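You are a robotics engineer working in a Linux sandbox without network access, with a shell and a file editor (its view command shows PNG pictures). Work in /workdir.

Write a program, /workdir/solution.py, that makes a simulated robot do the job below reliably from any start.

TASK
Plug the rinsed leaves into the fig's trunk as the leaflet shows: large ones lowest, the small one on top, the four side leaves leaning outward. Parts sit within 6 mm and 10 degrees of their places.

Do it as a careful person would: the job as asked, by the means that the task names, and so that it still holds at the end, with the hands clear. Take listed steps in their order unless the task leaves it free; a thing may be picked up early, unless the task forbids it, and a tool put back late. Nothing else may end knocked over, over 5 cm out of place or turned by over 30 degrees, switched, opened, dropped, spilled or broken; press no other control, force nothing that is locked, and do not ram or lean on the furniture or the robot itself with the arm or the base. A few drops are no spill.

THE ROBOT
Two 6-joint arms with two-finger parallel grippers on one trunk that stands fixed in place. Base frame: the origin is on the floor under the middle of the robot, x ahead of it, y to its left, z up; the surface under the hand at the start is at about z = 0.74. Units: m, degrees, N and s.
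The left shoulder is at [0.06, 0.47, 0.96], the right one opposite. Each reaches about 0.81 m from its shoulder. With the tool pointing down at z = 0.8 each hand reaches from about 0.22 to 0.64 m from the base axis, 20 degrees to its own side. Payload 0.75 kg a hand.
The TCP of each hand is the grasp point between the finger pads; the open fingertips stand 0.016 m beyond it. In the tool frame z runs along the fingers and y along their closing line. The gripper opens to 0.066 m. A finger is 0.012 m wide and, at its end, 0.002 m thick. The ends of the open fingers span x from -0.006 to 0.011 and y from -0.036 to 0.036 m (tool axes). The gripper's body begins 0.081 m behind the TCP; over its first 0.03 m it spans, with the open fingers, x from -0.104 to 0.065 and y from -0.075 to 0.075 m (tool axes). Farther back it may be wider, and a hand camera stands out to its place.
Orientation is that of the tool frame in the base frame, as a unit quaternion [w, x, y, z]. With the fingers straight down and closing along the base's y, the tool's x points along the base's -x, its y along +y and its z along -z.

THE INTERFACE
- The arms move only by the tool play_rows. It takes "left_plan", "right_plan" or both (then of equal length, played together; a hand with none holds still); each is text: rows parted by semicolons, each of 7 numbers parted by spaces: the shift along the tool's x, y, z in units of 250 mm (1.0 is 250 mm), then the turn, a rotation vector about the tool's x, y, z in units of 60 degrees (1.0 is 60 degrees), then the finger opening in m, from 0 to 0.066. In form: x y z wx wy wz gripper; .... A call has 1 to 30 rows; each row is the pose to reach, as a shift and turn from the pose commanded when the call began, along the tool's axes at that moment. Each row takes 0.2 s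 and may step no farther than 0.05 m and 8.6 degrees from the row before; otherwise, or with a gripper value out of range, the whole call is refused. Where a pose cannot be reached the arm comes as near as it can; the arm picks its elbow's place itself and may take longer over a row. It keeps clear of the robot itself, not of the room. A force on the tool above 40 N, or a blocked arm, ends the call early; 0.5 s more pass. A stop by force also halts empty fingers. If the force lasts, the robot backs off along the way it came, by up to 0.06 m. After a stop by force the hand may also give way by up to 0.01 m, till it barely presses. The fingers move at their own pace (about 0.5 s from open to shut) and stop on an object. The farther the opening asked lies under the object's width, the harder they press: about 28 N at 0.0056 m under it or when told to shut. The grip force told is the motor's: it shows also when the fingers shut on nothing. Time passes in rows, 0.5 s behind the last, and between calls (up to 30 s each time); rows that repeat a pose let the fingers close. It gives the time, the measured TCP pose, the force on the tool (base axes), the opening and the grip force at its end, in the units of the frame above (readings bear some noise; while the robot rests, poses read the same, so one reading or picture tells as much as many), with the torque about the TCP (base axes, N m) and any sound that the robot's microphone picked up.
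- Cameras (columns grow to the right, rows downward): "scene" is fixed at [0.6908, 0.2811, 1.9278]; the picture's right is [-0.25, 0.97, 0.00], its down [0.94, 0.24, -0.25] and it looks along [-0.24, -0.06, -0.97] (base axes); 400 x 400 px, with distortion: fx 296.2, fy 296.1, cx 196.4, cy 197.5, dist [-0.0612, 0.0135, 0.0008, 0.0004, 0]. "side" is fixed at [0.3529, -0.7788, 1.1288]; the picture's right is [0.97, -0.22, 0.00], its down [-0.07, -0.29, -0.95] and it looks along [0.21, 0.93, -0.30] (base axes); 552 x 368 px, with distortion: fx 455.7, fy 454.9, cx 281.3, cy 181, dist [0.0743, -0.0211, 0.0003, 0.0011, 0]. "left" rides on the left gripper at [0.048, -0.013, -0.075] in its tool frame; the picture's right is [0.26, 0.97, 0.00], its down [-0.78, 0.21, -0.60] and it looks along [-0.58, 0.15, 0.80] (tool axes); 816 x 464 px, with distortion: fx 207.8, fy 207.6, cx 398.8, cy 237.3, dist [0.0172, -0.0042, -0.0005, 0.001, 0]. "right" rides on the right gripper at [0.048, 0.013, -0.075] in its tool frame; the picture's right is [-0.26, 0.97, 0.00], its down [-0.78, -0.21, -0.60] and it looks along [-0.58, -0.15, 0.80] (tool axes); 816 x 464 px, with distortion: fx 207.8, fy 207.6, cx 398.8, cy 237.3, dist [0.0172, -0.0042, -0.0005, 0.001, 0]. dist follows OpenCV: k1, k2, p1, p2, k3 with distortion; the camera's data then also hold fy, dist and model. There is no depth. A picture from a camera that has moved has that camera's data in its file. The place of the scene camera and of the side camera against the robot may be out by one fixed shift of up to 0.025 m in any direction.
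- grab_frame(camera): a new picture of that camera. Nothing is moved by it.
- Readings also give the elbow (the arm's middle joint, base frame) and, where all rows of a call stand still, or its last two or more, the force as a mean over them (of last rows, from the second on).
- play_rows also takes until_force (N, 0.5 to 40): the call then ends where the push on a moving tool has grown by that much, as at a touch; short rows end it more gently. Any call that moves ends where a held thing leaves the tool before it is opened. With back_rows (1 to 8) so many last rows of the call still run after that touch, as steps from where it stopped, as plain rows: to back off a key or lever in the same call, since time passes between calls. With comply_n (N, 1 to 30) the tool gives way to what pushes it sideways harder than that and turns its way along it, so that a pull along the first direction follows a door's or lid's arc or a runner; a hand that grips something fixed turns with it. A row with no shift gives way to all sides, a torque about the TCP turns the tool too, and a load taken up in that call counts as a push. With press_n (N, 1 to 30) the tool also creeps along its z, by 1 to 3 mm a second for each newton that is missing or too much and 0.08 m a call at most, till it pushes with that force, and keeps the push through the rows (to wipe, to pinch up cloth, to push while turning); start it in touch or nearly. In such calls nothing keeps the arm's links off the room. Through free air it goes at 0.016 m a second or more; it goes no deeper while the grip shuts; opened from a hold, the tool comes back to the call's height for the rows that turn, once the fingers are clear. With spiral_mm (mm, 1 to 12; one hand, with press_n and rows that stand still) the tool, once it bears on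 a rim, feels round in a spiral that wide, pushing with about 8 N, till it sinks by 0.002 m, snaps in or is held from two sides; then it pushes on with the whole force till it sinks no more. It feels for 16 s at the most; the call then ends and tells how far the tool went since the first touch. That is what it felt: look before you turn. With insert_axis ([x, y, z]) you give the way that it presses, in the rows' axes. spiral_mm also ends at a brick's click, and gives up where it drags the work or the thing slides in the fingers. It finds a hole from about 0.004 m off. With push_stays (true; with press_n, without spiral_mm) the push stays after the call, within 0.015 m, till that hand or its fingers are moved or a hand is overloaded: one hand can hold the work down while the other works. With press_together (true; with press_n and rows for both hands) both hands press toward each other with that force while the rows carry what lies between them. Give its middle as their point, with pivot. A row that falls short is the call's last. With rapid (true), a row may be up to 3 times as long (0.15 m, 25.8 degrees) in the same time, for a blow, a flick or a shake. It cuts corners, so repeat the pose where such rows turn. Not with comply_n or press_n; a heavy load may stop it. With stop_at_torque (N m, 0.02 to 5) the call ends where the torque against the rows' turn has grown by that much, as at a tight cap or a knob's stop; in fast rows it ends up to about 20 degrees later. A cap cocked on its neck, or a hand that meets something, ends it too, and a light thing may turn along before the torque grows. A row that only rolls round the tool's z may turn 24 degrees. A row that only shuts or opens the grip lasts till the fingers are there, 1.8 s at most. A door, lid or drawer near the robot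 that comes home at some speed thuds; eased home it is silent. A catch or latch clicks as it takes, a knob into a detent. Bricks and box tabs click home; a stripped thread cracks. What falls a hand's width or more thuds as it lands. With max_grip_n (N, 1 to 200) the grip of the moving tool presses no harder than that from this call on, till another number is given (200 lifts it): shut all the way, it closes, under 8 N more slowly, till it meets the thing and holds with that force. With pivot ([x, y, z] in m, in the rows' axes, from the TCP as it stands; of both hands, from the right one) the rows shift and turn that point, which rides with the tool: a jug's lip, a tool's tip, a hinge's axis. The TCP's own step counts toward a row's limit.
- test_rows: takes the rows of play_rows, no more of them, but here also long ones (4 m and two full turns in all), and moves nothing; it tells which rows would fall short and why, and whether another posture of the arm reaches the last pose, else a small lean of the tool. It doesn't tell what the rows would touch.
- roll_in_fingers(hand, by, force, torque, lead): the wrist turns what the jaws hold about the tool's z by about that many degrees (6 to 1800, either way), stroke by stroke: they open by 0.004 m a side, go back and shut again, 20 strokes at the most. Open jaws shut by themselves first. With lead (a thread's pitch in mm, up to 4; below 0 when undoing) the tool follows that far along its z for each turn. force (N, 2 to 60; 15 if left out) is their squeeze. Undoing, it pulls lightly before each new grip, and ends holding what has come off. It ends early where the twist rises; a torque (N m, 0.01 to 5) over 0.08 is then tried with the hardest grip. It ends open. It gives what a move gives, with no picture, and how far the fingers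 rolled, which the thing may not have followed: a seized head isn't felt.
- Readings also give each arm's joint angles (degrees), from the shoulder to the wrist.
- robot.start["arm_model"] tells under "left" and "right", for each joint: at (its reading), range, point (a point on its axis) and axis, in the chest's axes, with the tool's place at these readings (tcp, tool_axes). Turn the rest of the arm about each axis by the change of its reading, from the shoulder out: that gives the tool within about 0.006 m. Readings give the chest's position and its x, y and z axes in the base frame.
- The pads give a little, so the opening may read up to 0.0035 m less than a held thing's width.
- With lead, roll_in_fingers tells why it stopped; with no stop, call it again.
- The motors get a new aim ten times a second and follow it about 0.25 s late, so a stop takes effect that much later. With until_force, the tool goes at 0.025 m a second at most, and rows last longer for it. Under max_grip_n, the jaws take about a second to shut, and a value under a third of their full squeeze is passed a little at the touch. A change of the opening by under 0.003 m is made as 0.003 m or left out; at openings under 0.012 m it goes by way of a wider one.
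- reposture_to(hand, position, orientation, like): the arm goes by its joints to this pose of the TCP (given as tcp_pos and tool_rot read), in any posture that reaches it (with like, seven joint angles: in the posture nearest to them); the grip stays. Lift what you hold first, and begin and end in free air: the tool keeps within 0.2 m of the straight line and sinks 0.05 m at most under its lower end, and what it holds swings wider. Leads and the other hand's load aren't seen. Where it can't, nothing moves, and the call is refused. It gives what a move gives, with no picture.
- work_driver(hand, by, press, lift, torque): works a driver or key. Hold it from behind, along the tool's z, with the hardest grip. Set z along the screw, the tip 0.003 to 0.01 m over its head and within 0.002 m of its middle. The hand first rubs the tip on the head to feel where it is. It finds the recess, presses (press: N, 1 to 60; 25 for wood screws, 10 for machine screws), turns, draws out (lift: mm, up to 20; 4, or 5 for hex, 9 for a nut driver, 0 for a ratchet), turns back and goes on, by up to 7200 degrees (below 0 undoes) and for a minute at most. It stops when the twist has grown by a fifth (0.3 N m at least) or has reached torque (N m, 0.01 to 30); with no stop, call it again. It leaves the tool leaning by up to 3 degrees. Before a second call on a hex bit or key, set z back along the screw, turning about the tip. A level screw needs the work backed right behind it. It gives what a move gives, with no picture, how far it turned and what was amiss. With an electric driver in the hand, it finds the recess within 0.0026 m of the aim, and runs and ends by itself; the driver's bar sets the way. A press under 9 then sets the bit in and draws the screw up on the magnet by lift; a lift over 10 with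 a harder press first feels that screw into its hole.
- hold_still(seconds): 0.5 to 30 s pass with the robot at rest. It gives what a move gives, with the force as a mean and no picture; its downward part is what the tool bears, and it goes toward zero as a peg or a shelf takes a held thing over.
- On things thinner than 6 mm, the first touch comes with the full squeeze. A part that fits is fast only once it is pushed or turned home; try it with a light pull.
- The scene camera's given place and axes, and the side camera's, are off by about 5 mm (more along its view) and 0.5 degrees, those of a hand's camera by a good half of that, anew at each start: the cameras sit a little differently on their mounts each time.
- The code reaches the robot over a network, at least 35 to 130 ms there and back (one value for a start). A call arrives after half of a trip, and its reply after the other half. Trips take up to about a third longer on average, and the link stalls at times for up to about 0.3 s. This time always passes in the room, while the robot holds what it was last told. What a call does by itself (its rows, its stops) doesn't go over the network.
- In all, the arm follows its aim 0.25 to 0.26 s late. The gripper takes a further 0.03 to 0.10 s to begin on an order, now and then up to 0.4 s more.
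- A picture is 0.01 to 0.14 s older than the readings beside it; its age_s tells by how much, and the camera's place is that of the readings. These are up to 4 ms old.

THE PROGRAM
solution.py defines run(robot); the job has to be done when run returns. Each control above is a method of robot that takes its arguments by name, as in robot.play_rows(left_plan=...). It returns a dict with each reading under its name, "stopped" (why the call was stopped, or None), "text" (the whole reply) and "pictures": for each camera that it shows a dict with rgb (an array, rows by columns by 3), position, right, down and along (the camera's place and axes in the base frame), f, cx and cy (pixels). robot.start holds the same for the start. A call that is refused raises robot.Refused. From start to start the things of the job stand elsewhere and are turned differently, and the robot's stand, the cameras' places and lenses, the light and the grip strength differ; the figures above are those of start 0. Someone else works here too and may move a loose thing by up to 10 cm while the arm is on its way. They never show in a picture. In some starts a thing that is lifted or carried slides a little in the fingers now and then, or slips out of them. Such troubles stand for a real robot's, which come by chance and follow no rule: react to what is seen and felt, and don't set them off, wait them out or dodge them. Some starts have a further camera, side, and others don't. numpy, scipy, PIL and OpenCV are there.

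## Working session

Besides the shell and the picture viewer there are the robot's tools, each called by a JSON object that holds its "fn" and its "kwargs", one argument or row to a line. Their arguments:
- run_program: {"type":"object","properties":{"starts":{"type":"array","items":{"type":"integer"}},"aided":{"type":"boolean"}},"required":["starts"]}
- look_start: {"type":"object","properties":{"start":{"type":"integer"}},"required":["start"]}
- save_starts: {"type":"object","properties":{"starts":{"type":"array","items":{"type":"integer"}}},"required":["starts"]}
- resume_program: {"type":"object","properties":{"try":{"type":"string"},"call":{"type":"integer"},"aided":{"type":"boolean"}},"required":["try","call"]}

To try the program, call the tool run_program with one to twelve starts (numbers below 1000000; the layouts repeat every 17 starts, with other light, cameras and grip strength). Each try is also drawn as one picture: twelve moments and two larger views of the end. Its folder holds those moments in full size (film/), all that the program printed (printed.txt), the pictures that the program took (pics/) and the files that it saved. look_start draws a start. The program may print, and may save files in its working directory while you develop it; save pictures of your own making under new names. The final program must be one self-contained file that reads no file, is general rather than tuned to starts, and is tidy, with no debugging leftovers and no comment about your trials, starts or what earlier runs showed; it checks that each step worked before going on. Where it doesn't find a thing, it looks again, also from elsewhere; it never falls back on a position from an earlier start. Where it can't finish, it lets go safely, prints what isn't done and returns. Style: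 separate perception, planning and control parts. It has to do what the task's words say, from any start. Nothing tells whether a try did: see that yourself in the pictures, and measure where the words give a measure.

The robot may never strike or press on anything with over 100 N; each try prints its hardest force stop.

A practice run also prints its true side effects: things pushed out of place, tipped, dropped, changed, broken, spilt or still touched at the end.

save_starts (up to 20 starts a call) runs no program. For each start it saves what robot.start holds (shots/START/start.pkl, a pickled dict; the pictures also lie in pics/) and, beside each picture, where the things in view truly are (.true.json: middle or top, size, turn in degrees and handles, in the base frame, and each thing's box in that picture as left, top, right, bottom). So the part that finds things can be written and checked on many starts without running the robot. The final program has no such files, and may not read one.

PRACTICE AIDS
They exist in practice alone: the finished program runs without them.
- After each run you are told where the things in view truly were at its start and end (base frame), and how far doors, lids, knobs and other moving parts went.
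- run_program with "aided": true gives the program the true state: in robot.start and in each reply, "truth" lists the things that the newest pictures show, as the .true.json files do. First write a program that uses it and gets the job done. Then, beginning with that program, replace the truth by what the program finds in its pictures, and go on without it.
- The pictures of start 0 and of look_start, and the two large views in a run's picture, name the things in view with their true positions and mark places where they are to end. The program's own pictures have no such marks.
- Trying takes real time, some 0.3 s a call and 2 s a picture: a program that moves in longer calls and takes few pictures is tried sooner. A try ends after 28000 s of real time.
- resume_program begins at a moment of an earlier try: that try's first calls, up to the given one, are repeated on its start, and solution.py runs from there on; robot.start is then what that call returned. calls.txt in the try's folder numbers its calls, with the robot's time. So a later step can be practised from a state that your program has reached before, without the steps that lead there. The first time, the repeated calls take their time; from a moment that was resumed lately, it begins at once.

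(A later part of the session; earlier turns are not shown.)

```bash
cd /workdir; cat src/e_plan.py
```

```text
# ==================================================================== planning

NARROW, AJAR, WIDE = 16 * MM, 26 * MM, 58 * MM  # openings of the fingers


def other_hand(name):
    return HANDS[1 - HANDS.index(name)]


def grip(azimuth, pitch, height, roll=0):
    """The tool's pose in the frame of a leaf that it holds at this height; in degrees and millimetres."""
    axes = pointing(azimuth * DEG, pitch * DEG, roll * DEG)
    return pose(UP * height * MM - axes @ PAD, axes)


def backed(T, way):
    return T @ pose(-UP * way)


def raised(T, way):
    return pose(UP * way) @ T


def blade_of(size):
    cloud = leaf_shape(size).cloud
    return cloud[cloud[:, 2] > STEM + 2 * MM]


DRAWING_GRIPS = [(1 - abs(azimuth) / 300 - abs(pitch - 25) / 100, grip(azimuth, pitch, 14.5))
                 for azimuth in range(-60, 61, 10) for pitch in (20, 25, 32, 40)]
PEG_GRIPS = [[grip(azimuth, -90, height) for azimuth in range(0, 360, 90)] for height in (-12, -15.5)]  # deep, shallow
PLUGGING_GRIPS = [grip(azimuth, pitch, height) for azimuth in np.arange(90, 271, 7.5)
                  for pitch, height in ((0, 15), (8, 14), (16, 14), (45, 19))]
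PICKING_GRIPS = {"stem": [grip(azimuth, pitch, 15, roll) for azimuth in range(0, 360, 15)
                          for pitch in (-15, 0, 20, 40, 55) for roll in (0, 180)],
                 "peg": [grip(azimuth, pitch, -11, roll) for azimuth in range(0, 360, 90)
                         for pitch in (-90, -65, -40, -15, 0, 20) for roll in (0, 180)]}
POT_GRIPS = [grip(azimuth, pitch, 167 if pitch > 0 else 161) for pitch in (30, 20, 40, 10, 55, -12)
             for azimuth in range(0, 360, 90)]
POT_PUSHES = [backed(pose([-38 * MM, 0, height * MM], pointing(0, pitch * DEG, roll * DEG)), 16 * MM)
              for height in (32, 42) for pitch, roll in ((25, 0), (30, 0), (36, 0), (44, 0), (45, 180), (55, 180))]
STANDOFF = 70 * MM


@functools.cache
def surroundings(size):
    """The points of the plant around a socket, in the frame of its seat; the leaves that are in may droop and sway."""
    seat, clouds = SEATS[size][0], [pot_shape().cloud]
    for earlier in ("large",) if size == "large" else ("large", "medium"):
        clouds += [apply(T @ nudge(spread(0, sway)), leaf_shape(earlier).cloud) for T in SEATS[earlier] if T is not seat
                   for sway in (0, [0, 4, 2], [0, 4, -2])]
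    return apply(inv(seat), np.vstack(clouds))


def finger_room(size, G):
    """The room that a grip leaves the hand as it brings a leaf over its socket, lets go of it and draws back."""
    going = [inv(backed(G, way * MM)) for way in (0, 10, 25)]
    coming = [inv(backed(raised(G, PEG + rise * MM), way * MM)) for way, rise in ((0, -6), (0, 8), (25, 12), (60, 14))]
    shape = hand_shape(NARROW)
    return min(*(shape.distance(apply(T, surroundings(size))) for T in going + coming),
               *(shape.distance(apply(T, blade_of(size))) + 1.5 * MM for T in going))


@functools.cache
def plugging_grips(size):
    """The grips that suit a socket of this size, each with its merit."""
    rooms = np.array([finger_room(size, G) for G in PLUGGING_GRIPS])
    return [(merit, G) for merit, G in zip(rooms / rooms.max(), PLUGGING_GRIPS) if merit > 0.55]


class Room:
    """The free space for one arm, with what it holds, among all else that is known."""

    LEVERS = np.array([0.8, 0.8, 0.6, 0.3, 0.35, 0.17])  # about how far the hand or its load swings per radian

    def __init__(self, world, name, opening=None, without=(), extra=()):
        self.hand, other = world.hands[name], world.hands[other_hand(name)]
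        self.chain, self.limit = self.hand.parent.chain, world.limit
        loads = [leaf for leaf in world.riders(self.hand) if leaf not in without]
        self.shapes = [self.hand.shape if opening is None else hand_shape(opening)]
        self.shapes += [leaf.shape.moved(leaf.local) for leaf in loads]
        self.hull = np.vstack([shape.cloud[ConvexHull(shape.cloud).vertices] for shape in self.shapes])
        clouds = [apply(body.pose, body.shape.cloud) for body in world.things([self.hand, *loads, *without])]
        if other not in without:
            clouds += [corners(point, 25 * MM) for point in np.linspace(*other.links(other.parent.readings)[1:], 8)]
        self.cloud = np.vstack([np.zeros((1, 3)), *clouds, *extra])

    def clearance(self, q):
        """The least distance from the hand, its load and the forearm to anything else."""
        T, elbow, wrist = self.hand.links(q)
        x, y, z = (hull := apply(T, self.hull)).T
        plate = np.maximum(x - PLATE[0], z - PLATE[1]).min()
        mast = min(np.hypot(x, y).min(), length(wrist[:2]) - 35 * MM) - MAST
        column = length(np.maximum(hull - self.chain.shoulder, [-np.inf, -np.inf, 0])).min() - COLUMN
        cloud, offsets, forearm = apply(inv(T), self.cloud), self.cloud[::3] - elbow, wrist - elbow
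        beside = offsets - np.clip(offsets @ forearm / (forearm @ forearm), 0, 1)[:, None] * forearm
        return min(z.min() - TABLE, self.limit - x.max(), plate, mast, column, length(beside).min() - 35 * MM,
                   *(shape.distance(cloud) for shape in self.shapes))

    def least(self, poses):
        return min(-1 if q is None else self.clearance(q) for q in map(self.hand.joints, poses))

    def route(self, start, goal):
        """Postures that lead from start to goal by straight moves of the joints, with room to spare; or None."""
        return next(filter(None, (self.search(start, goal, margin * MM) for margin in (22, 16, 11))), None)

    def search(self, start, goal, margin):
        """Grows a tree of moves from either end till they meet; near an end with less room, that much will do."""
        ends = [(q, self.clearance(q)) for q in (start, goal)]

        def way(a, b):
            return np.abs(a - b) @ self.LEVERS

        def free_share(a, b):
            done = share = 0
            while share < 1:
                q = a + (b - a) * share
                spare = self.clearance(q) - min(margin, *(room - 3 * MM + 0.04 * way(q, end) for end, room in ends))
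                if spare < 0:
                    return done
                done, share = share, share + (spare + 0.55 * margin) / max(way(a, b), MM)
            return 1

        def grow(tree, via):
            for path in sorted(tree, key=lambda path: 0.1 * len(path) + way(path[-1], via))[:2]:
                if (share := free_share(path[-1], via)) == 1:
                    tree.append(path + [via])
                    return tree[-1]
                if share * way(path[-1], via) > 50 * MM:
                    tree.append(path + [path[-1] + 0.7 * share * (via - path[-1])])
            return None

        def creep(tree):
            path = tree[RANDOM.integers(len(tree))]
            via = self.hand.joints(self.hand.links(path[-1])[0] @ nudge(RANDOM.normal(size=6) * spread(40, 12)))
            if self.chain.leeway(via) > 0 and self.clearance(via) > 15 * MM and free_share(path[-1], via) == 1:
                tree.append(path + [via])

        def shortened(path):
            far = next((k for k in range(len(path) - 1, 1, -1) if free_share(path[0], path[k]) == 1), 1)
            return [path[far]] + (shortened(path[far:]) if far < len(path) - 1 else [])

        if free_share(start, goal) == 1:
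            return [goal]
        trees = [[start]], [[goal]]
        for width in np.linspace(8, 50, 400) * DEG:
            for tree in trees if width > 12 * DEG else ():
                creep(tree)
            near = start + (goal - start) * np.clip(RANDOM.uniform(-0.3, 1.3), 0, 1)
            via = near + width * (RANDOM.normal(size=6) * [0.6, 0.5, 0.5, 1, 1, 1] + [-0.2, -0.7, 0, 0, 0, 0])
            if self.chain.leeway(via) > 0 and self.clearance(via) > 22 * MM:
                out, back = (grow(tree, via) for tree in trees)
                if out and back:
                    return shortened(out + back[-2::-1])
        return None


def best_of(options, rough, fine, most=40):
    """The option with the highest fine merit, and that merit; the cheap rough merit must be an upper bound of it."""
    best = -np.inf, None
    for bound, option in sorted(((rough(option), option) for option in options), key=lambda pair: -pair[0])[:most]:
        if bound <= max(best[0], 0):
            break
        best = max(best, (min(bound, fine(option)), option), key=lambda pair: pair[0])
    return best


def effort(world, name, T):
    """How far the joints of an arm are from the pose T; about 1 for a very long way."""
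    hand = world.hands[name]
    q = hand.joints(T)
    return 1 if q is None else np.abs(q - hand.parent.readings) @ Room.LEVERS / 3


def rest_pose(name):
    side = 1 if name == "left" else -1
    return pose([0.27, 0.22 * side, 1.08], pointing(-90 * DEG * side, 10 * DEG))


def plugging_poses(T):
    """The hand's poses from afar, over the socket, and with the leaf seated."""
    return [backed(raised(T, PEG + 14 * MM), STANDOFF), raised(T, PEG + 5 * MM), T]


def plan_plugging(world, leaf, seats, pot, grips=None, away=None):
    """The merit of the best way to plug a leaf in, with its seat and grip; it ignores collisions if away is None."""
    hand = world.hands[leaf.hand]
    options = [(merit, seat, G) for seat in seats for merit, G in grips or plugging_grips(leaf.size)]
    if away is None:
        return max((min(merit, hand.ease([pot @ seat @ G])) for merit, seat, G in options), default=-1), None
    room = Room(world, leaf.hand, NARROW, [world.pot, *world.hands.values(), *world.riders(world.pot), leaf, *away])
    return best_of(options, lambda o: min(o[0], hand.ease(plugging_poses(pot @ o[1] @ o[2]))),
                   lambda o: room.least(plugging_poses(pot @ o[1] @ o[2])) / (15 * MM))


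def grip_merit(world, leaf, seat):
    """How well the grip that a hand has on a leaf serves for plugging it into this seat."""
    G = inv(leaf.local)
    return plan_plugging(world, leaf, [seat], world.pot.pose, [(finger_room(leaf.size, G) / (6 * MM), G)], [])[0]


def free_seats(world, size):
    return [seat for seat in SEATS[size] if all(gap(seat, leaf.local)[0] > 15 * MM for leaf in world.riders(world.pot))]


def plan_seats(world, leaves, pot, thorough=True):
    """Shares the free seats out among leaves of one size. Returns the least merit and a seat for each leaf."""
    seats = free_seats(world, leaves[0].size)
    gone = world.leaves[:world.leaves.index(leaves[0])]
    merits = [[plan_plugging(world, leaf, [seat], pot, away=gone + leaves[:k] if thorough else None)[0]
               for seat in seats] for k, leaf in enumerate(leaves)]
    merit, order = max((min(row[k] for row, k in zip(merits, order)), order)
                       for order in itertools.permutations(range(len(seats)), len(leaves)))
    return merit, [seats[k] for k in order]


def workability(world, leaves, pot, thorough=True):
    """The least merit of plugging these leaves in, with the pot at this pose."""
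    groups = itertools.groupby(leaves, lambda leaf: leaf.size)
    return min((plan_seats(world, list(group), pot, thorough)[0] for _, group in groups), default=1)


def pot_way_is_free(world, start, goal):
    others = [body for body in world.things([world.pot, *world.hands.values()]) if world.pot not in body.lineage()]
    cloud = np.vstack([apply(body.pose, body.shape.cloud[::4]) for body in others])[:, :2]
    gaps = [length(cloud - point).min() - POT_RADIUS for point in np.linspace(start[:2, 3], goal[:2, 3], 8)]
    return min(gaps) > min(15 * MM, gaps[0] - MM) and gaps[-1] > 15 * MM


def astray(T, home):
    """How far a thing stands from its home, and by how much it is turned."""
    return length((T - home)[:2, 3]), abs(wrap(heading(T) - heading(home)))


def pot_holds(world):
    """The ways in which a free hand can take the pot by its top socket: a merit, the hand's name and the grip."""
    pot, hands, holds = world.pot, world.hands, []
    crown = apply(pot.pose, pot.shape.cloud[pot.shape.cloud[:, 2] < 150 * MM])
    for name in (name for name in HANDS if not world.riders(hands[name])):
        room = Room(world, name, AJAR, [pot, *hands.values()], [crown])
        for G in POT_GRIPS:
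            poses = [backed(pot.pose @ G, way) for way in (STANDOFF, 30 * MM, 0)]
            if (ease := hands[name].ease(poses)) > 0 and (spare := room.least(poses)) > 2.5 * MM:
                holds.append((min(ease, 0.5 + spare / (20 * MM)), name, G))
    return holds


def plan_carrying(world, holds, goal):
    """The best of the holds for carrying the pot to the goal, with its merit."""
    pot, hands = world.pot, world.hands
    rooms = {name: Room(world, name, AJAR, [pot, *hands.values(), *world.riders(pot)]) for name in HANDS}

    def poses(G):
        way = [raised(between(pot.pose, goal, share) @ G, 25 * MM) for share in np.linspace(0, 1, 5)]
        return [pot.pose @ G, *way, goal @ G, backed(goal @ G, STANDOFF)]

    return best_of(holds, lambda o: min(o[0], hands[o[1]].ease(poses(o[2]))),
                   lambda o: rooms[o[1]].least(poses(o[2])) / (10 * MM))


def plan_workplace(world, leaves, holds):
    """A pose to carry the pot to, near its home, at which the arms reach the sockets of these leaves."""
    def rough(T):
        distance, turn = astray(T, home)
        reach = max((world.hands[name].ease([T @ G]) for _, name, G in holds), default=0)
        cost = (distance + 0.12 * turn) * (1 if leaves else 8)
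        return np.exp(-cost) * min(reach, workability(world, leaves, T, False), 0.9 if leaves else 0.5)

    def fine(T):
        drawings = [plan_drawing(world, leaf, T)[0] for leaf in leaves[:2] if leaf.parent in world.blocks]
        return min(workability(world, leaves, T), plan_carrying(world, holds, T)[0], *drawings)

    home, offsets = world.home(), RANDOM.uniform([-0.2, -0.13, -70 * DEG], [0, 0.15, 70 * DEG], (700, 3))
    offsets *= 1 if leaves else np.linspace(0, 0.8, len(offsets))[:, None]
    places = [upright(home[:3, 3] + [x, y, 0], heading(home) + turn) for x, y, turn in offsets]
    return best_of([T for T in places if pot_way_is_free(world, world.pot.pose, T)], rough, fine)


def plan_push(world):
    """A hand, its pose against the pot's wall, and a way to push that brings the pot nearer to its home; or None."""
    pot, hands, home = world.pot, world.hands, world.home()
    rooms = {name: Room(world, name, WIDE, [pot, *hands.values()]) for name in HANDS}
    ahead = {name: Room(world, name, WIDE, [pot, *hands.values(), *world.riders(pot)]) for name in HANDS}

    def poses(T, way):
        return [backed(T, STANDOFF), T, pose(way / 2) @ T, pose(way) @ T, backed(pose(way) @ T, STANDOFF)]

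    def left(way):
        return max(astray(pose(way) @ pot.pose, home)[0], 20 * MM) / astray(pot.pose, home)[0]

    def spare(name, T, way):
        return min(rooms[name].least(poses(T, way)[:2]), ahead[name].least(poses(T, way)))

    ways = [rot(UP * turn) @ (home - pot.pose)[:3, 3] * [1, 1, 0] * np.cos(turn) * share
            for turn in np.arange(-45, 46, 15) * DEG for share in (0.9, 0.7, 0.5)]
    ways = [way for way in ways if length(way) > 15 * MM and pot_way_is_free(world, pot.pose, pose(way) @ pot.pose)]
    options = [(name, upright(pot.pose[:3, 3], bearing(way)) @ G, way)
               for way in ways for name in HANDS for G in POT_PUSHES]
    merit, option = best_of(options, lambda o: (1 - left(o[2])) * min(2 * hands[o[0]].ease(poses(*o[1:])), 1),
                            lambda o: spare(*o) / (12 * MM), 300)
    return option if merit > 0.2 else None


def plan_drawing(world, leaf, pot, seats=()):
    """The grip to draw a leaf out of its block; best one that also serves for plugging it into one of the seats."""
    hand, T = world.hands[leaf.hand], leaf.pose
    wanted = [(1.5 + merit, G) for merit, G in plugging_grips(leaf.size)
              if plan_plugging(world, leaf, seats, pot, [(merit, G)])[0] > 0.7]
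    room = Room(world, leaf.hand, NARROW, [leaf, world.pot, *world.hands.values()],
                [apply(T, blade_of(leaf.size)), apply(pot, world.pot.shape.cloud)])

    def spare(G):
        return room.least([backed(T @ G, way) for way in (0, 30 * MM, STANDOFF)])

    return best_of(wanted + DRAWING_GRIPS,
                   lambda o: o[0] * hand.ease([T @ o[1], backed(T @ o[1], STANDOFF), raised(T @ o[1], 40 * MM)]),
                   lambda o: o[0] * min(spare(o[1]) / (4 * MM), 1))


def plan_picking(world, leaf):
    """A hand and its grip to pick a leaf up, and the hand that can then get at the stem to plug it in."""
    T, hands, blade = leaf.pose, world.hands, apply(leaf.pose, blade_of(leaf.size))
    rooms = {name: Room(world, name, NARROW + 4 * MM, [leaf, *hands.values()], [blade]) for name in HANDS}
    options = [(merit * RANDOM.uniform(0.8, 1), name, backed(G, way), name if part == "stem" else other_hand(name))
               for name in HANDS for part, grips in PICKING_GRIPS.items() for G in grips
               for merit, way in ((1, 0), (0.6, 3 * MM))]

    def poses(G):
        return [backed(T @ G, STANDOFF), backed(T @ G, 30 * MM), T @ G, raised(T @ G, 50 * MM)]

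    def liking(option):
        merit, _, G, plugger = option
        return merit * (1 - 0.5 * abs((T @ G)[2, 1])) * (1 if plugger == leaf.hand else 0.3)

    return best_of(options, lambda o: liking(o) * hands[o[1]].ease(poses(o[2])),
                   lambda o: liking(o) * rooms[o[1]].least(poses(o[2])[:3]) / (6 * MM), len(options))


def plan_shoving(world, leaf):
    """A hand, its pose with the fingertips beside a fallen leaf, and the way that shoves it to a freer place."""
    hands = world.hands
    beside = {name: Room(world, name, NARROW, hands.values()) for name in HANDS}
    ahead = {name: Room(world, name, NARROW, [leaf, *hands.values()]) for name in HANDS}
    around, cloud = KDTree(ahead["left"].cloud), apply(leaf.pose, leaf.shape.cloud[::4])

    def freedom(shift):
        x = cloud[:, 0] + shift[0]
        return min(around.query(cloud + shift)[0].min(), x.min() - PLATE[0], world.limit - 0.13 - x.max(), 0.1) / 0.1

    def poses(T, way):
        return [pose(way * share + UP * STANDOFF * height) @ T
                for share, height in ((0, 1), (0, 0.6), (0, 0.3), (0, 0), (0.5, 0), (1, 0), (1, 0.3), (1, 0.6), (1, 1))]

    options, present = [], freedom(0 * UP)
    for x, y, _ in apply(leaf.pose, midrib_of(leaf.size, RANDOM.uniform(0, 0.9, 1000))[0] * MM):
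        toward, far = rot(UP * RANDOM.uniform(-np.pi, np.pi)) @ AHEAD, RANDOM.uniform(30, 90) * MM
        if freedom(toward * far / 2) > present - 0.05:
            merit = 0.3 + freedom(toward * far) - present
            for azimuth, pitch, roll, run_up in RANDOM.uniform([-180, 40, -180, 30], [180, 90, 180, 70], (3, 4)):
                axes = pointing(azimuth * DEG, pitch * DEG, roll * DEG)
                T = pose([x, y, TABLE + 10 * MM] - toward * run_up * MM - axes @ FINGERTIP, axes)
                options += [(merit, name, T, toward * (far + (run_up - 20) * MM)) for name in HANDS]
    return best_of(options, lambda o: o[0] * min(2 * hands[o[1]].ease(poses(*o[2:])), 1),
                   lambda o: beside[o[1]].least([o[2]]) > 3 * MM and ahead[o[1]].least(poses(*o[2:])) / (4 * MM), 2000)


def plan_laying(world, leaf):
    """A pose of the hand in which its leaf lies on a free part of the table, or hangs as low over it as can be."""
    name = world.holder(leaf)
    room = Room(world, name)
    options = [pose(RANDOM.uniform([0.3, -0.3, TABLE + 4 * MM], [0.45, 0.3, TABLE + 40 * MM])) @ T @ inv(leaf.local)
               for T in lying_poses(leaf.size, 1500)]
    return best_of(options,
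                   lambda T: room.hand.ease([T, raised(T, STANDOFF)]) * (1 + 10 * (TABLE - (T @ leaf.local)[2, 3])),
                   lambda T: room.least([T, raised(T, STANDOFF)]) / (3 * MM), 500)


def sharing(leaf, grips):
    """Those of the grips that leave room for the hand that holds the leaf."""
    holder, taker = hand_shape(NARROW), hand_shape(NARROW + 4 * MM)
    return [G for G in grips if all(holder.distance(apply(leaf.local @ backed(G, way), taker.cloud)) > 2 * MM
                                    for way in (0, 30 * MM))]


def plan_meeting(world, leaf, giver, grips):
    """A pose of a leaf, over free table, at which the other hand can take it; with the best of its grips."""
    taker, held = other_hand(giver), inv(leaf.local)
    rooms = [Room(world, giver, without=[world.hands[taker]]), Room(world, taker, AJAR, [leaf, world.hands[giver]])]

    def poses(option):
        T, G = option
        return [[T @ held, backed(T @ held, STANDOFF)], [T @ G, backed(T @ G, STANDOFF)]]

    def rough(option):
        mine, yours = poses(option)
        if (ease := world.hands[giver].ease(mine)) < 0.5 or (ease := min(ease, world.hands[taker].ease(yours))) < 0.5:
            return 0
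        x, _, z = apply(option[0], leaf.shape.cloud.mean(0))
        risk = z - 0.9 + 3 * max(0.32 - x, 0)
        return ease - risk - 0.5 * (effort(world, giver, mine[0]) + effort(world, taker, yours[0]))

    places = RANDOM.uniform([0.27, -0.08, 0.9], [0.36, 0.08, 1.1], (4000, 3))
    turns = Rotation.random(len(places), RANDOM).as_matrix()
    options = [(pose(p, R), G) for p, R, G in zip(places, turns, itertools.cycle(grips))]
    return best_of(options, rough, lambda o: min(room.least(p) for room, p in zip(rooms, poses(o))) / (35 * MM), 150)


def plan_view(world, name, points, nearest, pitches=(10, 70), across=np.zeros(3)):
    """A pose of the hand from which its camera sees these points, if wanted across another line of sight."""
    hand, camera, centre = world.hands[name], world.cameras[name], points.mean(0)
    room = Room(world, name, WIDE)
    screens, fingers = world.scenery(np.eye(4), world.things([hand])), hand_shape(WIDE).moved(inv(camera.local))
    options = []
    for azimuth, pitch, roll, far in RANDOM.uniform([-180, pitches[0], -100, 0], [180, pitches[1], 100, 1], (1200, 4)):
        axes = pointing(azimuth * DEG, pitch * DEG, roll * DEG)
        sight = axes @ unit([-0.2, 0, 1])
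        merit = 1 - 0.2 * far - 0.7 * abs(sight @ across)
        options.append((merit, pose(centre - sight * (nearest + 0.07 * far) - axes @ camera.local[:3, 3], axes)))

    def fine(option):
        if room.least([option[1]]) < 23 * MM:
            return 0
        eye, seen = apply(option[1], camera.local[:3, 3]), apply(inv(option[1] @ camera.local), points)
        shown = np.isinf(fingers.hits(np.zeros(3), seen).min(1)) & (np.abs(seen[:, 1]) < seen[:, 2])
        return option[0] * np.mean(shown & (screens.hits(eye, points).min(1) > length(points - eye) - 10 * MM))

    merit, option = best_of(options, lambda o: o[0] * hand.ease([o[1]]) - 0.3 * effort(world, name, o[1]), fine, 150)
    return option[1] if merit > 0 else None
```

```bash
cd /workdir; cat src/f_arm.py; cat dev/show.py; head -c 5000 runs/042_start139/trace.txt
```

```text
# ==================================================================== control: the arms

def tool_pose(reply, name):
    w, x, y, z = reply[name + "_tool_rot"]
    return pose(reply[name + "_tcp_pos"], Rotation.from_quat([x, y, z, w]).as_matrix())


class Arm:
    """Drives one arm along joint paths, aiming past each goal by as much as weight and friction hold it back."""

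    FRICTION = np.array([0.11, 0.74, 0.38, 0.15, 0.18, 0.2]) * DEG
    SAG = np.array([0, 2.2, 1.65, 4.6, 1.5, 0]) * DEG  # per metre of lever
    JITTER = np.array([0.1, 0.16, 0.17, 0.22, 0.19, 0.25]) * DEG

    def __init__(self, robot, name, world, arms):
        self.robot, self.name, self.world, self.arms = robot, name, world, arms
        self.hand, self.chain = world.hands[name], Chain(name)
        self.read(robot.start)
        self.aim, self.asked = self.q, self.opening
        self.leads = np.array([-self.FRICTION, self.FRICTION])

    def read(self, reply):
        self.q, self.opening = np.delete(reply[self.name + "_joint angles"], 2) * DEG, reply[self.name + "_width"]
        self.sharpen(tool_pose(reply, self.name), 0.04 * DEG)

    def sharpen(self, T, doubt):
        """Corrects the joints' readings, which are off by about doubt, by a reading of the tool's pose."""
        weight = 1 / spread(0.1, 0.06)
        J, rest = self.chain.jacobian(self.q) * weight[:, None], step_of(inv(self.chain.tool(self.q)) @ T)
        self.q = self.q + np.linalg.solve(J.T @ J + np.eye(6) / doubt ** 2, J.T @ (rest * weight))
        self.world.note_arm(self.name, self.q, self.opening)

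    def call(self, control, **arguments):
        """Calls one of the robot's controls, and reads both arms from its reply."""
        try:
            reply = getattr(self.robot, control)(**arguments)
        except self.robot.Refused as refusal:
            raise Trouble(f"the {self.name} arm refused a move: {refusal}") from None
        for arm in self.arms.values():
            arm.read(reply)
        return reply

    def play(self, aims, opening=None):
        """Plays one row for each aim of the joints."""
        self.asked = self.asked if opening is None else opening
        for first in range(0, len(aims), 30):
            batch, start = aims[first:first + 30], inv(self.chain.tool(self.aim))
            steps = [step_of(start @ self.chain.tool(q)) / spread(250, 60) for q in batch]
            rows = ";".join(" ".join(f"{value:.6f}" for value in (*step, self.asked)) for step in steps)
            reply = self.call("play_rows", **{self.name + "_plan": rows})
            self.aim = batch[-1]
            if reply["stopped"] or "short" in reply["text"]:
                for name, arm in self.arms.items():
                    if arm is self or name + " hand" in str(reply["stopped"]):
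                        arm.aim = arm.q
                raise Trouble(f"the {self.name} arm was stopped: {reply['stopped'] or 'it fell short'}")

    def reposture(self, T):
        q = self.chain.joints(T)
        x, y, z, w = Rotation.from_matrix(T[:3, :3]).as_quat().tolist()
        self.call("reposture_to", hand=self.name, position=T[:3, 3].tolist(), orientation=[w, x, y, z],
                  like=np.insert(q / DEG, 2, 0).tolist())
        self.aim = q

    def sag(self, q):
        T, axes, points = self.chain.links(q)
        return self.SAG * np.cross(axes, backed(T, 0.1)[:3, 3] - points)[:, 2]

    def follow(self, path, pace, opening=None, free=True):
        """Moves through postures by at most pace a row. A move through free air refines the friction estimates."""
        last, way, aims = self.q, np.zeros(6), [self.aim]
        for q in path:
            way = np.where(np.abs(q - last) > 0.03 * DEG, np.sign(q - last), way)
            lead = self.leads.mean(0) + way * (self.leads[1] - self.leads[0]) / 2
            first, goal = last + lead + self.sag(last), q + lead + self.sag(q)
            aims += self.rows(aims[-1], first, 30 * MM) + self.rows(first, goal, pace)
            last = q
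        self.play(aims[1:] + aims[-1:] * 2, opening)
        if free:
            if np.greater(gap(self.chain.tool(last), self.chain.tool(self.q)), (18 * MM, 4 * DEG)).any():
                raise Trouble(f"the {self.name} arm is being held back")
            lag = np.clip(last - self.q, -0.6 * DEG, 0.6 * DEG) * (way != 0)
            usual = np.array([-self.FRICTION, self.FRICTION])
            self.leads = np.clip(self.leads + lag * np.where([way < 0, way > 0], 0.25, 0.15), usual - DEG, usual + DEG)

    def rows(self, start, goal, pace):
        """Aims from start to goal, so many that no row is longer than pace or turns by much."""
        samples = [self.chain.tool(q) for q in np.linspace(start, goal, 6)]
        shift, turn = 5 * np.max([gap(A, B) for A, B in zip(samples, samples[1:])], 0)
        count = int(np.ceil(max(shift / pace, turn / min(7.5 * DEG, pace / MM * 0.3 * DEG + DEG)) - 1e-3))
        return list(np.linspace(start, goal, count + 1)[1:])

    def posture(self, T):
        if self.chain.leeway(q := self.hand.joints(T)) < -4 * DEG:
            raise Trouble(f"the {self.name} arm cannot reach that far")
        return q

    def glide(self, T, pace=10 * MM, opening=None, free=True):
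        """Moves the hand along a straight line."""
        start = self.hand.pose
        count = int(max(np.divide(gap(start, T), (25 * MM, 8 * DEG)))) + 1
        path = [self.posture(between(start, T, (k + 1) / count)) for k in range(count)]
        if np.abs(np.diff([self.q, *path], axis=0)).max() > 60 * DEG:
            raise Trouble(f"the {self.name} wrist would have to turn over")
        self.follow(path, pace, opening, free)

    def settle(self, T, point, tolerance, tries=8):
        """Trims a point of the hand, and its axes, with as few joints as will do. Returns whether it had to."""
        for attempt in range(tries):
            now = self.hand.pose
            turn = np.kron(np.eye(2), now[:3, :3]) @ adjoint(pose(-point)) / tolerance[:, None]
            error = turn @ step_of(inv(now) @ T)
            if length(error) < 1:
                return attempt > 0
            J, options = turn @ self.chain.jacobian(self.q), []
            for moving in np.array(list(itertools.product((0, 1), repeat=6))[1:]):
                used = J * moving
                change = np.linalg.solve(used.T @ used + np.eye(6) / (8 * DEG) ** 2, used.T @ error)
                rest = length(error - J @ change)
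                options.append((max(rest, 0.8), rest ** 2 + np.sum((used * self.JITTER) ** 2), tuple(change)))
            self.follow([self.q + min(options)[2]], 10 * MM)
        return True

    def skim(self, goal):
        """Moves a heavy thing along the table, pulling upward only so hard that it barely leaves it."""
        start, pull = self.hand.pose, 14 * MM
        for share in np.linspace(0, 1, 10):
            q = self.posture(raised(between(start, goal, share), pull))
            self.play(self.rows(self.aim, q + self.leads.mean(0) + self.sag(q), 8 * MM))
            pull = np.clip(pull + 1.5 * (start[2, 3] + 2 * MM - self.hand.pose[2, 3]), 10 * MM, 38 * MM)
        self.glide(raised(self.hand.pose, start[2, 3] - self.hand.pose[2, 3] - 2 * MM), 4 * MM, free=False)

    def dipped(self, q, point, way):
        """The posture q after the shoulder alone has lowered a point of the hand by this way."""
        arm = apply(self.hand.links(q)[0], point) - self.chain.shoulder
        return q + np.eye(6)[1] * way / (arm @ rot(UP * self.chain.sign * q[0]) @ AHEAD)

    def holds(self, thinnest=2.5 * MM):
        """Whether the fingers are shut on something; a stem is thicker than the default, a blade is not."""
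        return self.asked == 0 and thinnest < self.opening < 14 * MM

    def grip(self, opening):
        self.play([self.aim] * 4, opening)
"""show.py RUN n[,n..] [scale] [half]: overlay of the logged fits"""
exec(open('/workdir/dev/off.py').read())
def load(run):
    r,_,s=str(run).partition(':'); return pickle.load(open(glob.glob('/workdir/runs/%03d_start%s/log.pkl'%(int(r),s or '*'))[0],'rb'))
def pic_of(e): d=dict(e['pic']); d['rgb']=cv2.imdecode(d['rgb'],1); return Picture(d)
def world_at(e,key='state'):
    W=World(); S=e[key]; by={b.name:b for b in W.bodies}; W.covariance=S['P'].copy(); W.lost={by[k] for k in S['lost']}
    for b,(p,l,er,rd,h) in zip(W.bodies,S['b']):
        b.parent,b.local=by.get(p),l
        if er is not None: b.errors,b.readings=er,rd
        if h: b.hand=h
    for h in HANDS: W.hands[h].shape=hand_shape(round(S['open'][h],4))
    return W,by
if __name__=='__main__' and sys.argv[0].endswith('show.py'):
    L={e['n']:e for e in load(sys.argv[1])['log']}; s=float(sys.argv[3]) if len(sys.argv)>3 else 1.5; hw=int(sys.argv[4]) if len(sys.argv)>4 else 150; ims=[]
    for n in map(int,sys.argv[2].split(',')):
        e=L[n]; p=pic_of(e); sets=[(f[4],(255,0,255) if r else (255,255,0)) for _,r,f,_ in e['fits'] if f]
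        if e['name']=='scene': crop=None
        else: crop=(405-hw,max(0,130-hw),405+hw,max(0,130-hw)+int(hw*1.7))
        im=draw(p,sets,None,s,.8) if crop is None else draw(p,sets,None,s,.8)[int(crop[1]*s):int(crop[3]*s),int(crop[0]*s):int(crop[2]*s)]
        cv2.putText(im,f"{n} {e['name']}",(3,14),0,.5,(0,255,255),1); ims.append(im)
    mont(ims,max(1,1400//max(i.shape[1] for i in ims)),'/workdir/tmp/a.png')
[c0 t0 r7 cpu3] set_up 
    grip l 0.058 -> 0.058
   #1 l sees left hand: True n166 s0.93 m2 [-3.4  0.8  2.5  0.1  0.2  0.1]
    grip l 0.016 -> 0.0162
   #2 l sees left hand: True n162 s0.97 m0 [ 0.1 -0.1 -0.1  0.  -0.   0. ]
    grip r 0.058 -> 0.058
   #3 r sees right hand: True n163 s0.90 m1 [-2.2  0.9  0.4 -0.1 -0.1 -0. ]
    grip r 0.016 -> 0.0162
   #4 r sees right hand: True n163 s0.95 m0 [ 0.   0.  -0.1 -0.  -0.  -0. ]
[c10 t16 r21 cpu3] survey 
 [c11 t16 r22 cpu3] rest left
 [c11 t16 r22 cpu3] rest right
   #5 s sees pot: True n114 s0.73 m0 [ 0.6  0.2  7.  -0.1  0.4 -0.3]
   #5 s sees long block: True n242 s0.88 m1 [ 0.1  0.1 -0.3 -0.1 -0.4  0. ]
   #5 s sees short block: True n194 s0.85 m0 [ 0.1  0.   1.6 -0.2  0.2  0. ]
[c11 t16 r97 cpu18] plant large leaf of the long block
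[c11 t16 r163 cpu31] carry_pot 
 [c11 t16 r163 cpu31] rest right
 [c11 t16 r163 cpu31] take left pot pot
 [c11 t16 r163 cpu31] travel left
   #6 l sees pot: True n332 s0.82 m1 [  2.5 -14.4   1.7  -2.6   0.6   1.3]
    glide l [-0.2 -0.1  2.1  0.4] F [-5.  7.  2.]
    settle [-0.2 -0.1  2.1  0.4] x1 [0.  0.5 0.9 0.5]
   #7 l sees pot: True n328 s0.86 m0 [ 0.4  0.2 -0.   0.1 -0.2 -0.1]
    glide l [-0.2  0.3  2.2  0.1] F [-6.  7.  3.]
    settle [-0.2  0.3  2.2  0.1] x1 [-0.2  0.4  1.1  0.4]
   #8 l sees pot: True n324 s0.81 m0 [-0.   0.4  0.1  0.2 -0.1  0. ]
    glide l [0.6 0.3 1.7 0.2] F [-6.  6.  3.]
   #9 l sees pot: True n309 s0.88 m0 [ 0.2  0.1  0.3 -0.  -0.1 -0.1]
    settle [0.9 0.4 1.9 0.2] x1 [0.5 0.7 0.6 0.4]
   #10 l sees pot: True n314 s0.87 m0 [ 0.   0.3 -0.4  0.  -0.1 -0. ]
    settle [0.9 0.5 1.  0.3] x1 [ 0.1 -0.6  0.9  0.6]
   #11 l sees pot: True n321 s0.88 m0 [ 0.2 -0.2  0.1 -0.  -0.   0. ]
    grip l 0 -> 0.0118
    glide l [0.9 0.2 1.6 0.6] F [-4.  5.  7.]
    skim [[0, 3, 5, 6, 7, 6, 4, 2, 1, -1, 0], [12, 12, 9, 4, 1, 2, 4, 6, 7, 10, -11]] [11.8  7.7 -0.4  2.7]
 [c37 t77 r239 cpu33] let_go left
    grip l 0.026000000000000002 -> 0.0258
    glide l [-0.2 -0.  -1.5  0.4] F [ 3. -5. -4.]
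    glide l [ 0.2  0.4 -0.4  0.2] F [ 4. -5. -4.]
   #12 l sees pot: False n367 s0.18 m5 [-10.   -8.   13.1  -0.1   2.1  -5.1]
Trying again: the pot is not where it was expected.
[c41 t84 r245 cpu34] recover 
 [c41 t84 r245 cpu34] withdraw left
 [c41 t84 r245 cpu34] rest left
 [c43 t90 r247 cpu34] withdraw right
 [c43 t90 r247 cpu34] rest right
 [c44 t91 r247 cpu34] withdraw left
 [c44 t91 r247 cpu34] rest left
 [c45 t91 r248 cpu34] withdraw right
 [c45 t91 r248 cpu34] rest right
[c46 t92 r248 cpu34] survey 
   #13 s sees pot: False n133 s0.00 m0 [-0.3  0.3 -0.  -0.   0.  -0. ]
   #13 s sees long block: True n246 s0.89 m0 [ 0.3  0.2 -0.5 -0.  -0.2  0. ]
   #13 s sees short block: True n190 s0.84 m0 [-0.1 -0.   0.4 -0.1  0.1 -0. ]
 [c47 t92 r249 cpu34] rest left
 [c47 t92 r249 cpu34] rest right
   #13 s sees pot: False n133 s0.00 m0 [-0.   0.2 -0.  -0.   0.  -0. ]
   #13 s sees pot: True n117 s0.70 m0 [-0.4 -0.2  0.2  0.1 -0.1  2.2]
[c47 t92 r254 cpu39] plant large leaf of the long block
[c47 t92 r267 cpu49] draw large leaf of the long block
 [c47 t92 r267 cpu49] take left large leaf of the long block long block
 [c47 t92 r267 cpu49] travel left
   #14 l sees long block: True n499 s0.88 m0 [-0.6 -1.9  1.1  0.3 -0.   0.2]
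    glide l [-0.9  0.3 -1.8  0.3] F [-3.  2.  2.]
    settle [-0.9  0.3 -1.8  0.3] x1 [-0.2 -0.1 -1.1  0.2]
   #15 l sees long block: True n481 s0.85 m0 [ 0.2 -0.1 -0.1 -0.   0.1 -0. ]
    glide l [ 0.5  0.3 -1.6  0.3] F [-2.  2.  3.]
   #16 l sees long block: True n467 s0.84 m0 [-0.4  0.3  0.3  0.2  0.1 -0. ]
    glide l [-0.6  0.4 -1.5  0.3] F [-3.  2.  4.]
   #17 l sees long block: True n463 s0.86 m0 [-0.  -0.   0.1 -0.   0.2 -0. ]
    settle [-0.3  0.2 -1.6  0.3] x1 [ 0.2  0.4 -1.2  0.4]
   #18 l sees long block: True n466 s0.88 m1 [-0.  -0.1 -0.2 -0.2  0.1  0. ]
    settle [ 0.3  0.3 -1.3  0.6] x1 [ 0.9  0.  -0.2  0.8]
   #19 l sees long block: True n471 s0.89 m0 [-0.1  0.2  0.1 -0.   0.   0. ]
    grip l 0 -> 0.007
    glide l [ 0.1 -0.4 -0.1  0.2] F [ 3. -2. -6.]
   #20 l sees large leaf : True n99 s0.84 WIDE(0.79) m1 [-0.2  0.4  1.  -0.6 -0.3 -0.2]
   #20 l sees long block: True n461 s0.82 m0 [ 1.1  0.1 -0.9 -0.1 -0.4  0.1]
[c63 t128 r302 cpu52] hand_over large leaf of the long block
 [c63 t128 r303 cpu53] travel left
 [c64 t134 r311 cpu53] check_hold large leaf of the long block
   #21 l sees large leaf : True n100 s0.83 m1 [ 0.1  0.2 -0.1  0.2 -0.1  1.2]
 [c65 t134 r314 cpu53] take right large leaf of the long block large leaf of the long block
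 [c65 t134 r314 cpu53] travel right
   #22 r sees large leaf : True n138 s0.96 m0 [ 2.3  2.9 -0.8  0.2 -0.  -2.3]
   #22 r sees left hand: False n205 s0.35 m1 [-0.2  0.2  0.5  0.6 -0.   0.1]
   #23 l sees large leaf : True n100 s0.80 m0 [-0.   0.1  0.   0.  -0.1  0.8]
   #23 l sees right hand: None
    held az -1 pitch 24 roll 0 pad [ 1.2 -0.1 14.4]
    glide r [-0.1 -0.2 -0.2  0.2] F [-4. -4. -1.]
   #24 r sees large leaf : True n138 s0.95 m2 [ 0.4 -0.  -1.
```

```bash
cd /workdir; python dev/show.py 42:139 11,12 1.5 220; cp tmp/a.png tmp/a1.png; python dev/show.py 42:139 5,13 1.7; ls runs/042_start139 runs/042_start139/film; cat runs/042_start139/calls.txt | sed -n 20,45p | cut -c1-220
```

```text
runs/042_start139:
calls.txt
film
film.png
log.pkl
pics
printed.txt
solution.py
trace.txt

runs/042_start139/film:
00_0s.png
01_359s.png
02_1686s.png
03_2411s.png
04_2940s.png
05_3925s.png
06_4006s.png
07_4120s.png
08_4163s.png
09_4178s.png
10_4201s.png
11_4204s.png
20 59.0 s play_rows
21 59.1 s grab_frame
22 60.7 s play_rows
23 60.7 s grab_frame
24 62.4 s play_rows
25 62.4 s grab_frame
26 64.2 s play_rows
27 65.2 s play_rows
28 66.3 s play_rows
29 67.5 s play_rows
30 68.7 s play_rows
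31 69.8 s play_rows
32 71.1 s play_rows
33 72.2 s play_rows
34 73.4 s play_rows
35 74.5 s play_rows
36 75.7 s play_rows
37 77.1 s play_rows
38 79.5 s play_rows
39 82.0 s play_rows
40 84.4 s play_rows
41 84.5 s grab_frame
42 89.1 s play_rows
43 89.9 s reposture_to
44 90.6 s reposture_to
45 91.4 s reposture_to
```

View /workdir/tmp/a1.png

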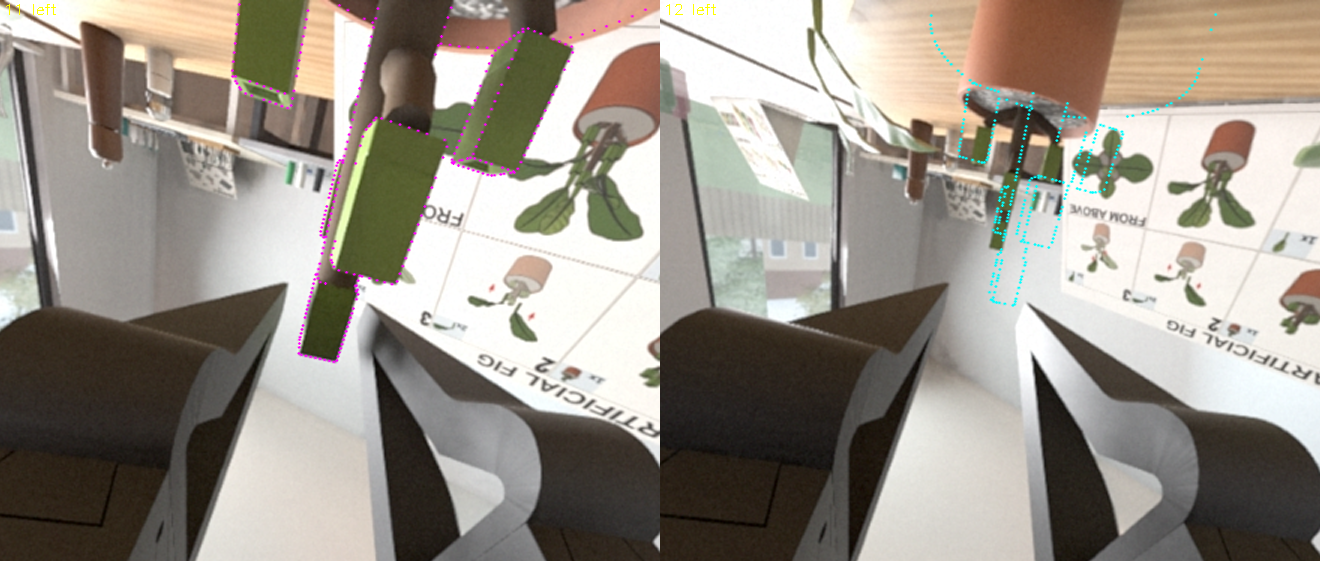

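View /workdir/tmp/a.png

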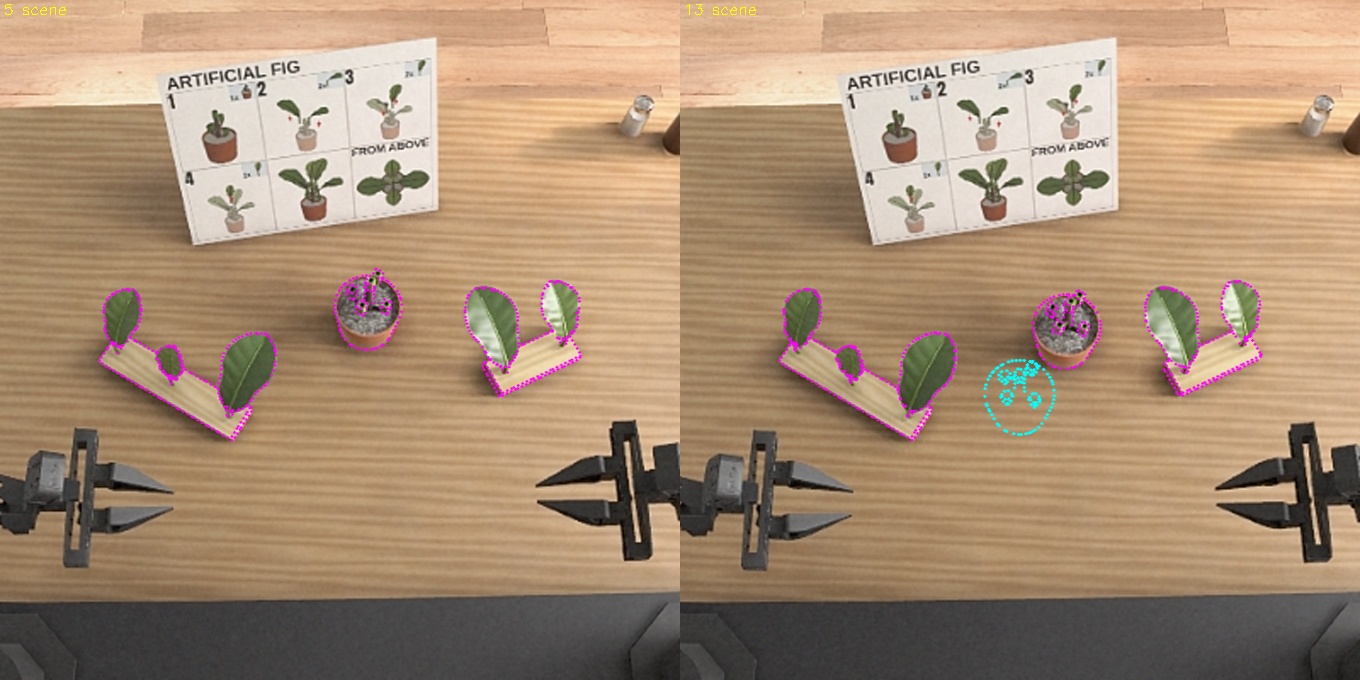

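```bash
cd /workdir; grep -h "skim" runs/042_start13[3-9]/trace.txt | cut -c1-150; grep -n "skim" -A12 dev/tail.py | head -40; grep -n "SEATS" -B1 -A6 src/b_models.py | head -70
```

```text
    skim [[0, 1, 1, 2, 2, 1, 1, 1, 7, 8, 1], [13, 15, 16, 17, 18, 19, 20, 21, 16, 7, -9]] [-3.  -2.9  0.6  1.6]
    skim [[0, 1, 1, 1, 2, 11, 1, 1, 2, 3, 1], [14, 16, 17, 19, 19, 11, 10, 11, 12, 11, -8]] [-0.5  4.5  0.7  1.6]
    skim [[0, 0, 0, 0, 0, 0, -1, -1, -1, -1, -1], [13, 17, 20, 24, 27, 30, 34, 38, 39, 39, -8]] [ 1.3 -5.6 -1.2  4.6]
    skim [[0, 0, 0, 0, 0, 0, 0, 1, 1, 1, 1], [13, 15, 18, 21, 24, 27, 29, 32, 33, 35, -12]] [ 2.9 -3.3  1.3  3.4]
    skim [[0, 0, 0, 0, 0, -1, -1, -1, -2, -2, -2], [13, 17, 20, 23, 26, 30, 35, 39, 39, 39, -8]] [-0.  -3.4 -1.9  3.8]
    skim [[0, 1, 2, 9, 1, 1, 3, 1, 3, 1, 0], [14, 16, 17, 10, 9, 11, 10, 11, 11, 11, -7]] [ 0.5 -4.3  0.2  1.5]
    skim [[0, 0, -1, -1, -1, -2, -2, -2, -2, -3, -3], [14, 17, 20, 25, 29, 35, 40, 41, 41, 41, 8]] [ 1.4 -1.5 -2.9  4.6]
    skim [[0, 1, 5, 5, 2, 2, 2, 3, 2, 2, 0], [15, 17, 14, 10, 9, 9, 9, 9, 9, 10, -6]] [-1.1 -4.6  0.4  1.3]
    skim [[0, 0, 1, 1, 1, 1, 1, 2, 2, 2, 1], [13, 16, 18, 20, 22, 23, 24, 25, 26, 26, -11]] [-0.6 -1.3  1.2  2.3]
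    skim [[0, 1, 5, 3, 2, 2, 2, 1, 3, 2, 0], [14, 16, 13, 10, 9, 10, 10, 11, 10, 9, -8]] [ 0.2 -2.6  0.5  1.3]
    skim [[0, 3, 5, 6, 7, 6, 4, 2, 1, -1, 0], [12, 12, 9, 4, 1, 2, 4, 6, 7, 10, -11]] [11.8  7.7 -0.4  2.7]
47:_wrap(Arm,'skim',pre=lambda s,T:ST.__setitem__('sk',(s.hand.pose[2,3],[])),post=lambda s,c,r,T:print('    skim',np.round(ST.pop('sk')[1]).astype(int).T.tolist(),_err(s,T)))
48-_wrap(Arm,'play',post=lambda s,c,r,*a,**k:'sk' in ST and ST['sk'][1].append(((s.hand.pose[2,3]-ST['sk'][0])*1e3,(s.chain.tool(s.aim-s.sag(s.q))[2,3]-s.chain.tool(s.q)[2,3])*1e3)))
49-_wrap(Arm,'grip',post=lambda s,c,r,o:print('    grip',s.name[0],o,'->',s.opening))
50-def _watch(s,c,r,names,*bs,**k):
51-    W=s.world
52-    for b in bs:
53-        if b in W.leaves:
54-            if W.pot in bs:
55-                seat=min(SEATS[b.size],key=lambda T:gap(W.pot.pose@T,b.pose)[1]); print('    in seat',np.round(step_of(inv(W.pot.pose@seat)@b.pose)*U6,1),'tip',np.round(apply(inv(W.pot.pose@seat)@b.pose,-UP*PEG)*1e3,1),'pot tilt %.1f'%(np.arccos(min(1,W.pot.pose[2,2]))/DEG))
56-            elif b.parent in W.hands.values():
57-                G=inv(b.local); print('    held az %.0f pitch %.0f roll %.0f pad'%(bearing(G[:3,2])/DEG,-np.arcsin(G[2,2])/DEG,np.arcsin(G[2,1])/DEG),np.round(apply(G,PAD)*1e3,1))
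58-_wrap(Worker,'watch',post=_watch)
59-def _tip(s,leaf,seat,cameras): print('    TIP',np.round(apply(inv(s.world.pot.pose@seat)@leaf.pose,-UP*PEG)*1e3,1))
125-
126:SEATS = {"large": [upright([0, side * 28 * MM, 118 * MM], side * 90 * DEG) for side in (1, -1)],
127-         "medium": [upright([side * 28 * MM, 0, 146 * MM], (1 - side) * 90 * DEG) for side in (1, -1)],
128-         "small": [upright([0, 0, 178 * MM], turn * DEG) for turn in (0, 180)]}
129-POT_RADIUS = 52 * MM
130-
131-
132-@functools.cache
--
135-             solid([ring(7.9, 78), ring(6, 155)], BARK)]
136:    for seat in SEATS["large"] + SEATS["medium"] + SEATS["small"][:1]:
137-        parts.append(box([0, 0, -11.5], [5.95, 5.95, 11.5], SHOOT, 3).moved(seat))
138:    for seat in SEATS["large"] + SEATS["medium"]:
139-        branch = solid([corners([0, 0, -25], [4, 4, 2]), corners([-6, 0, -30], 4), corners([-22, 0, -37], 4)])
140-        parts.append(branch.moved(seat))
141-    return Shape.union(parts)
142-
143-
144-BLOCK_TOP = 22 * MM
```

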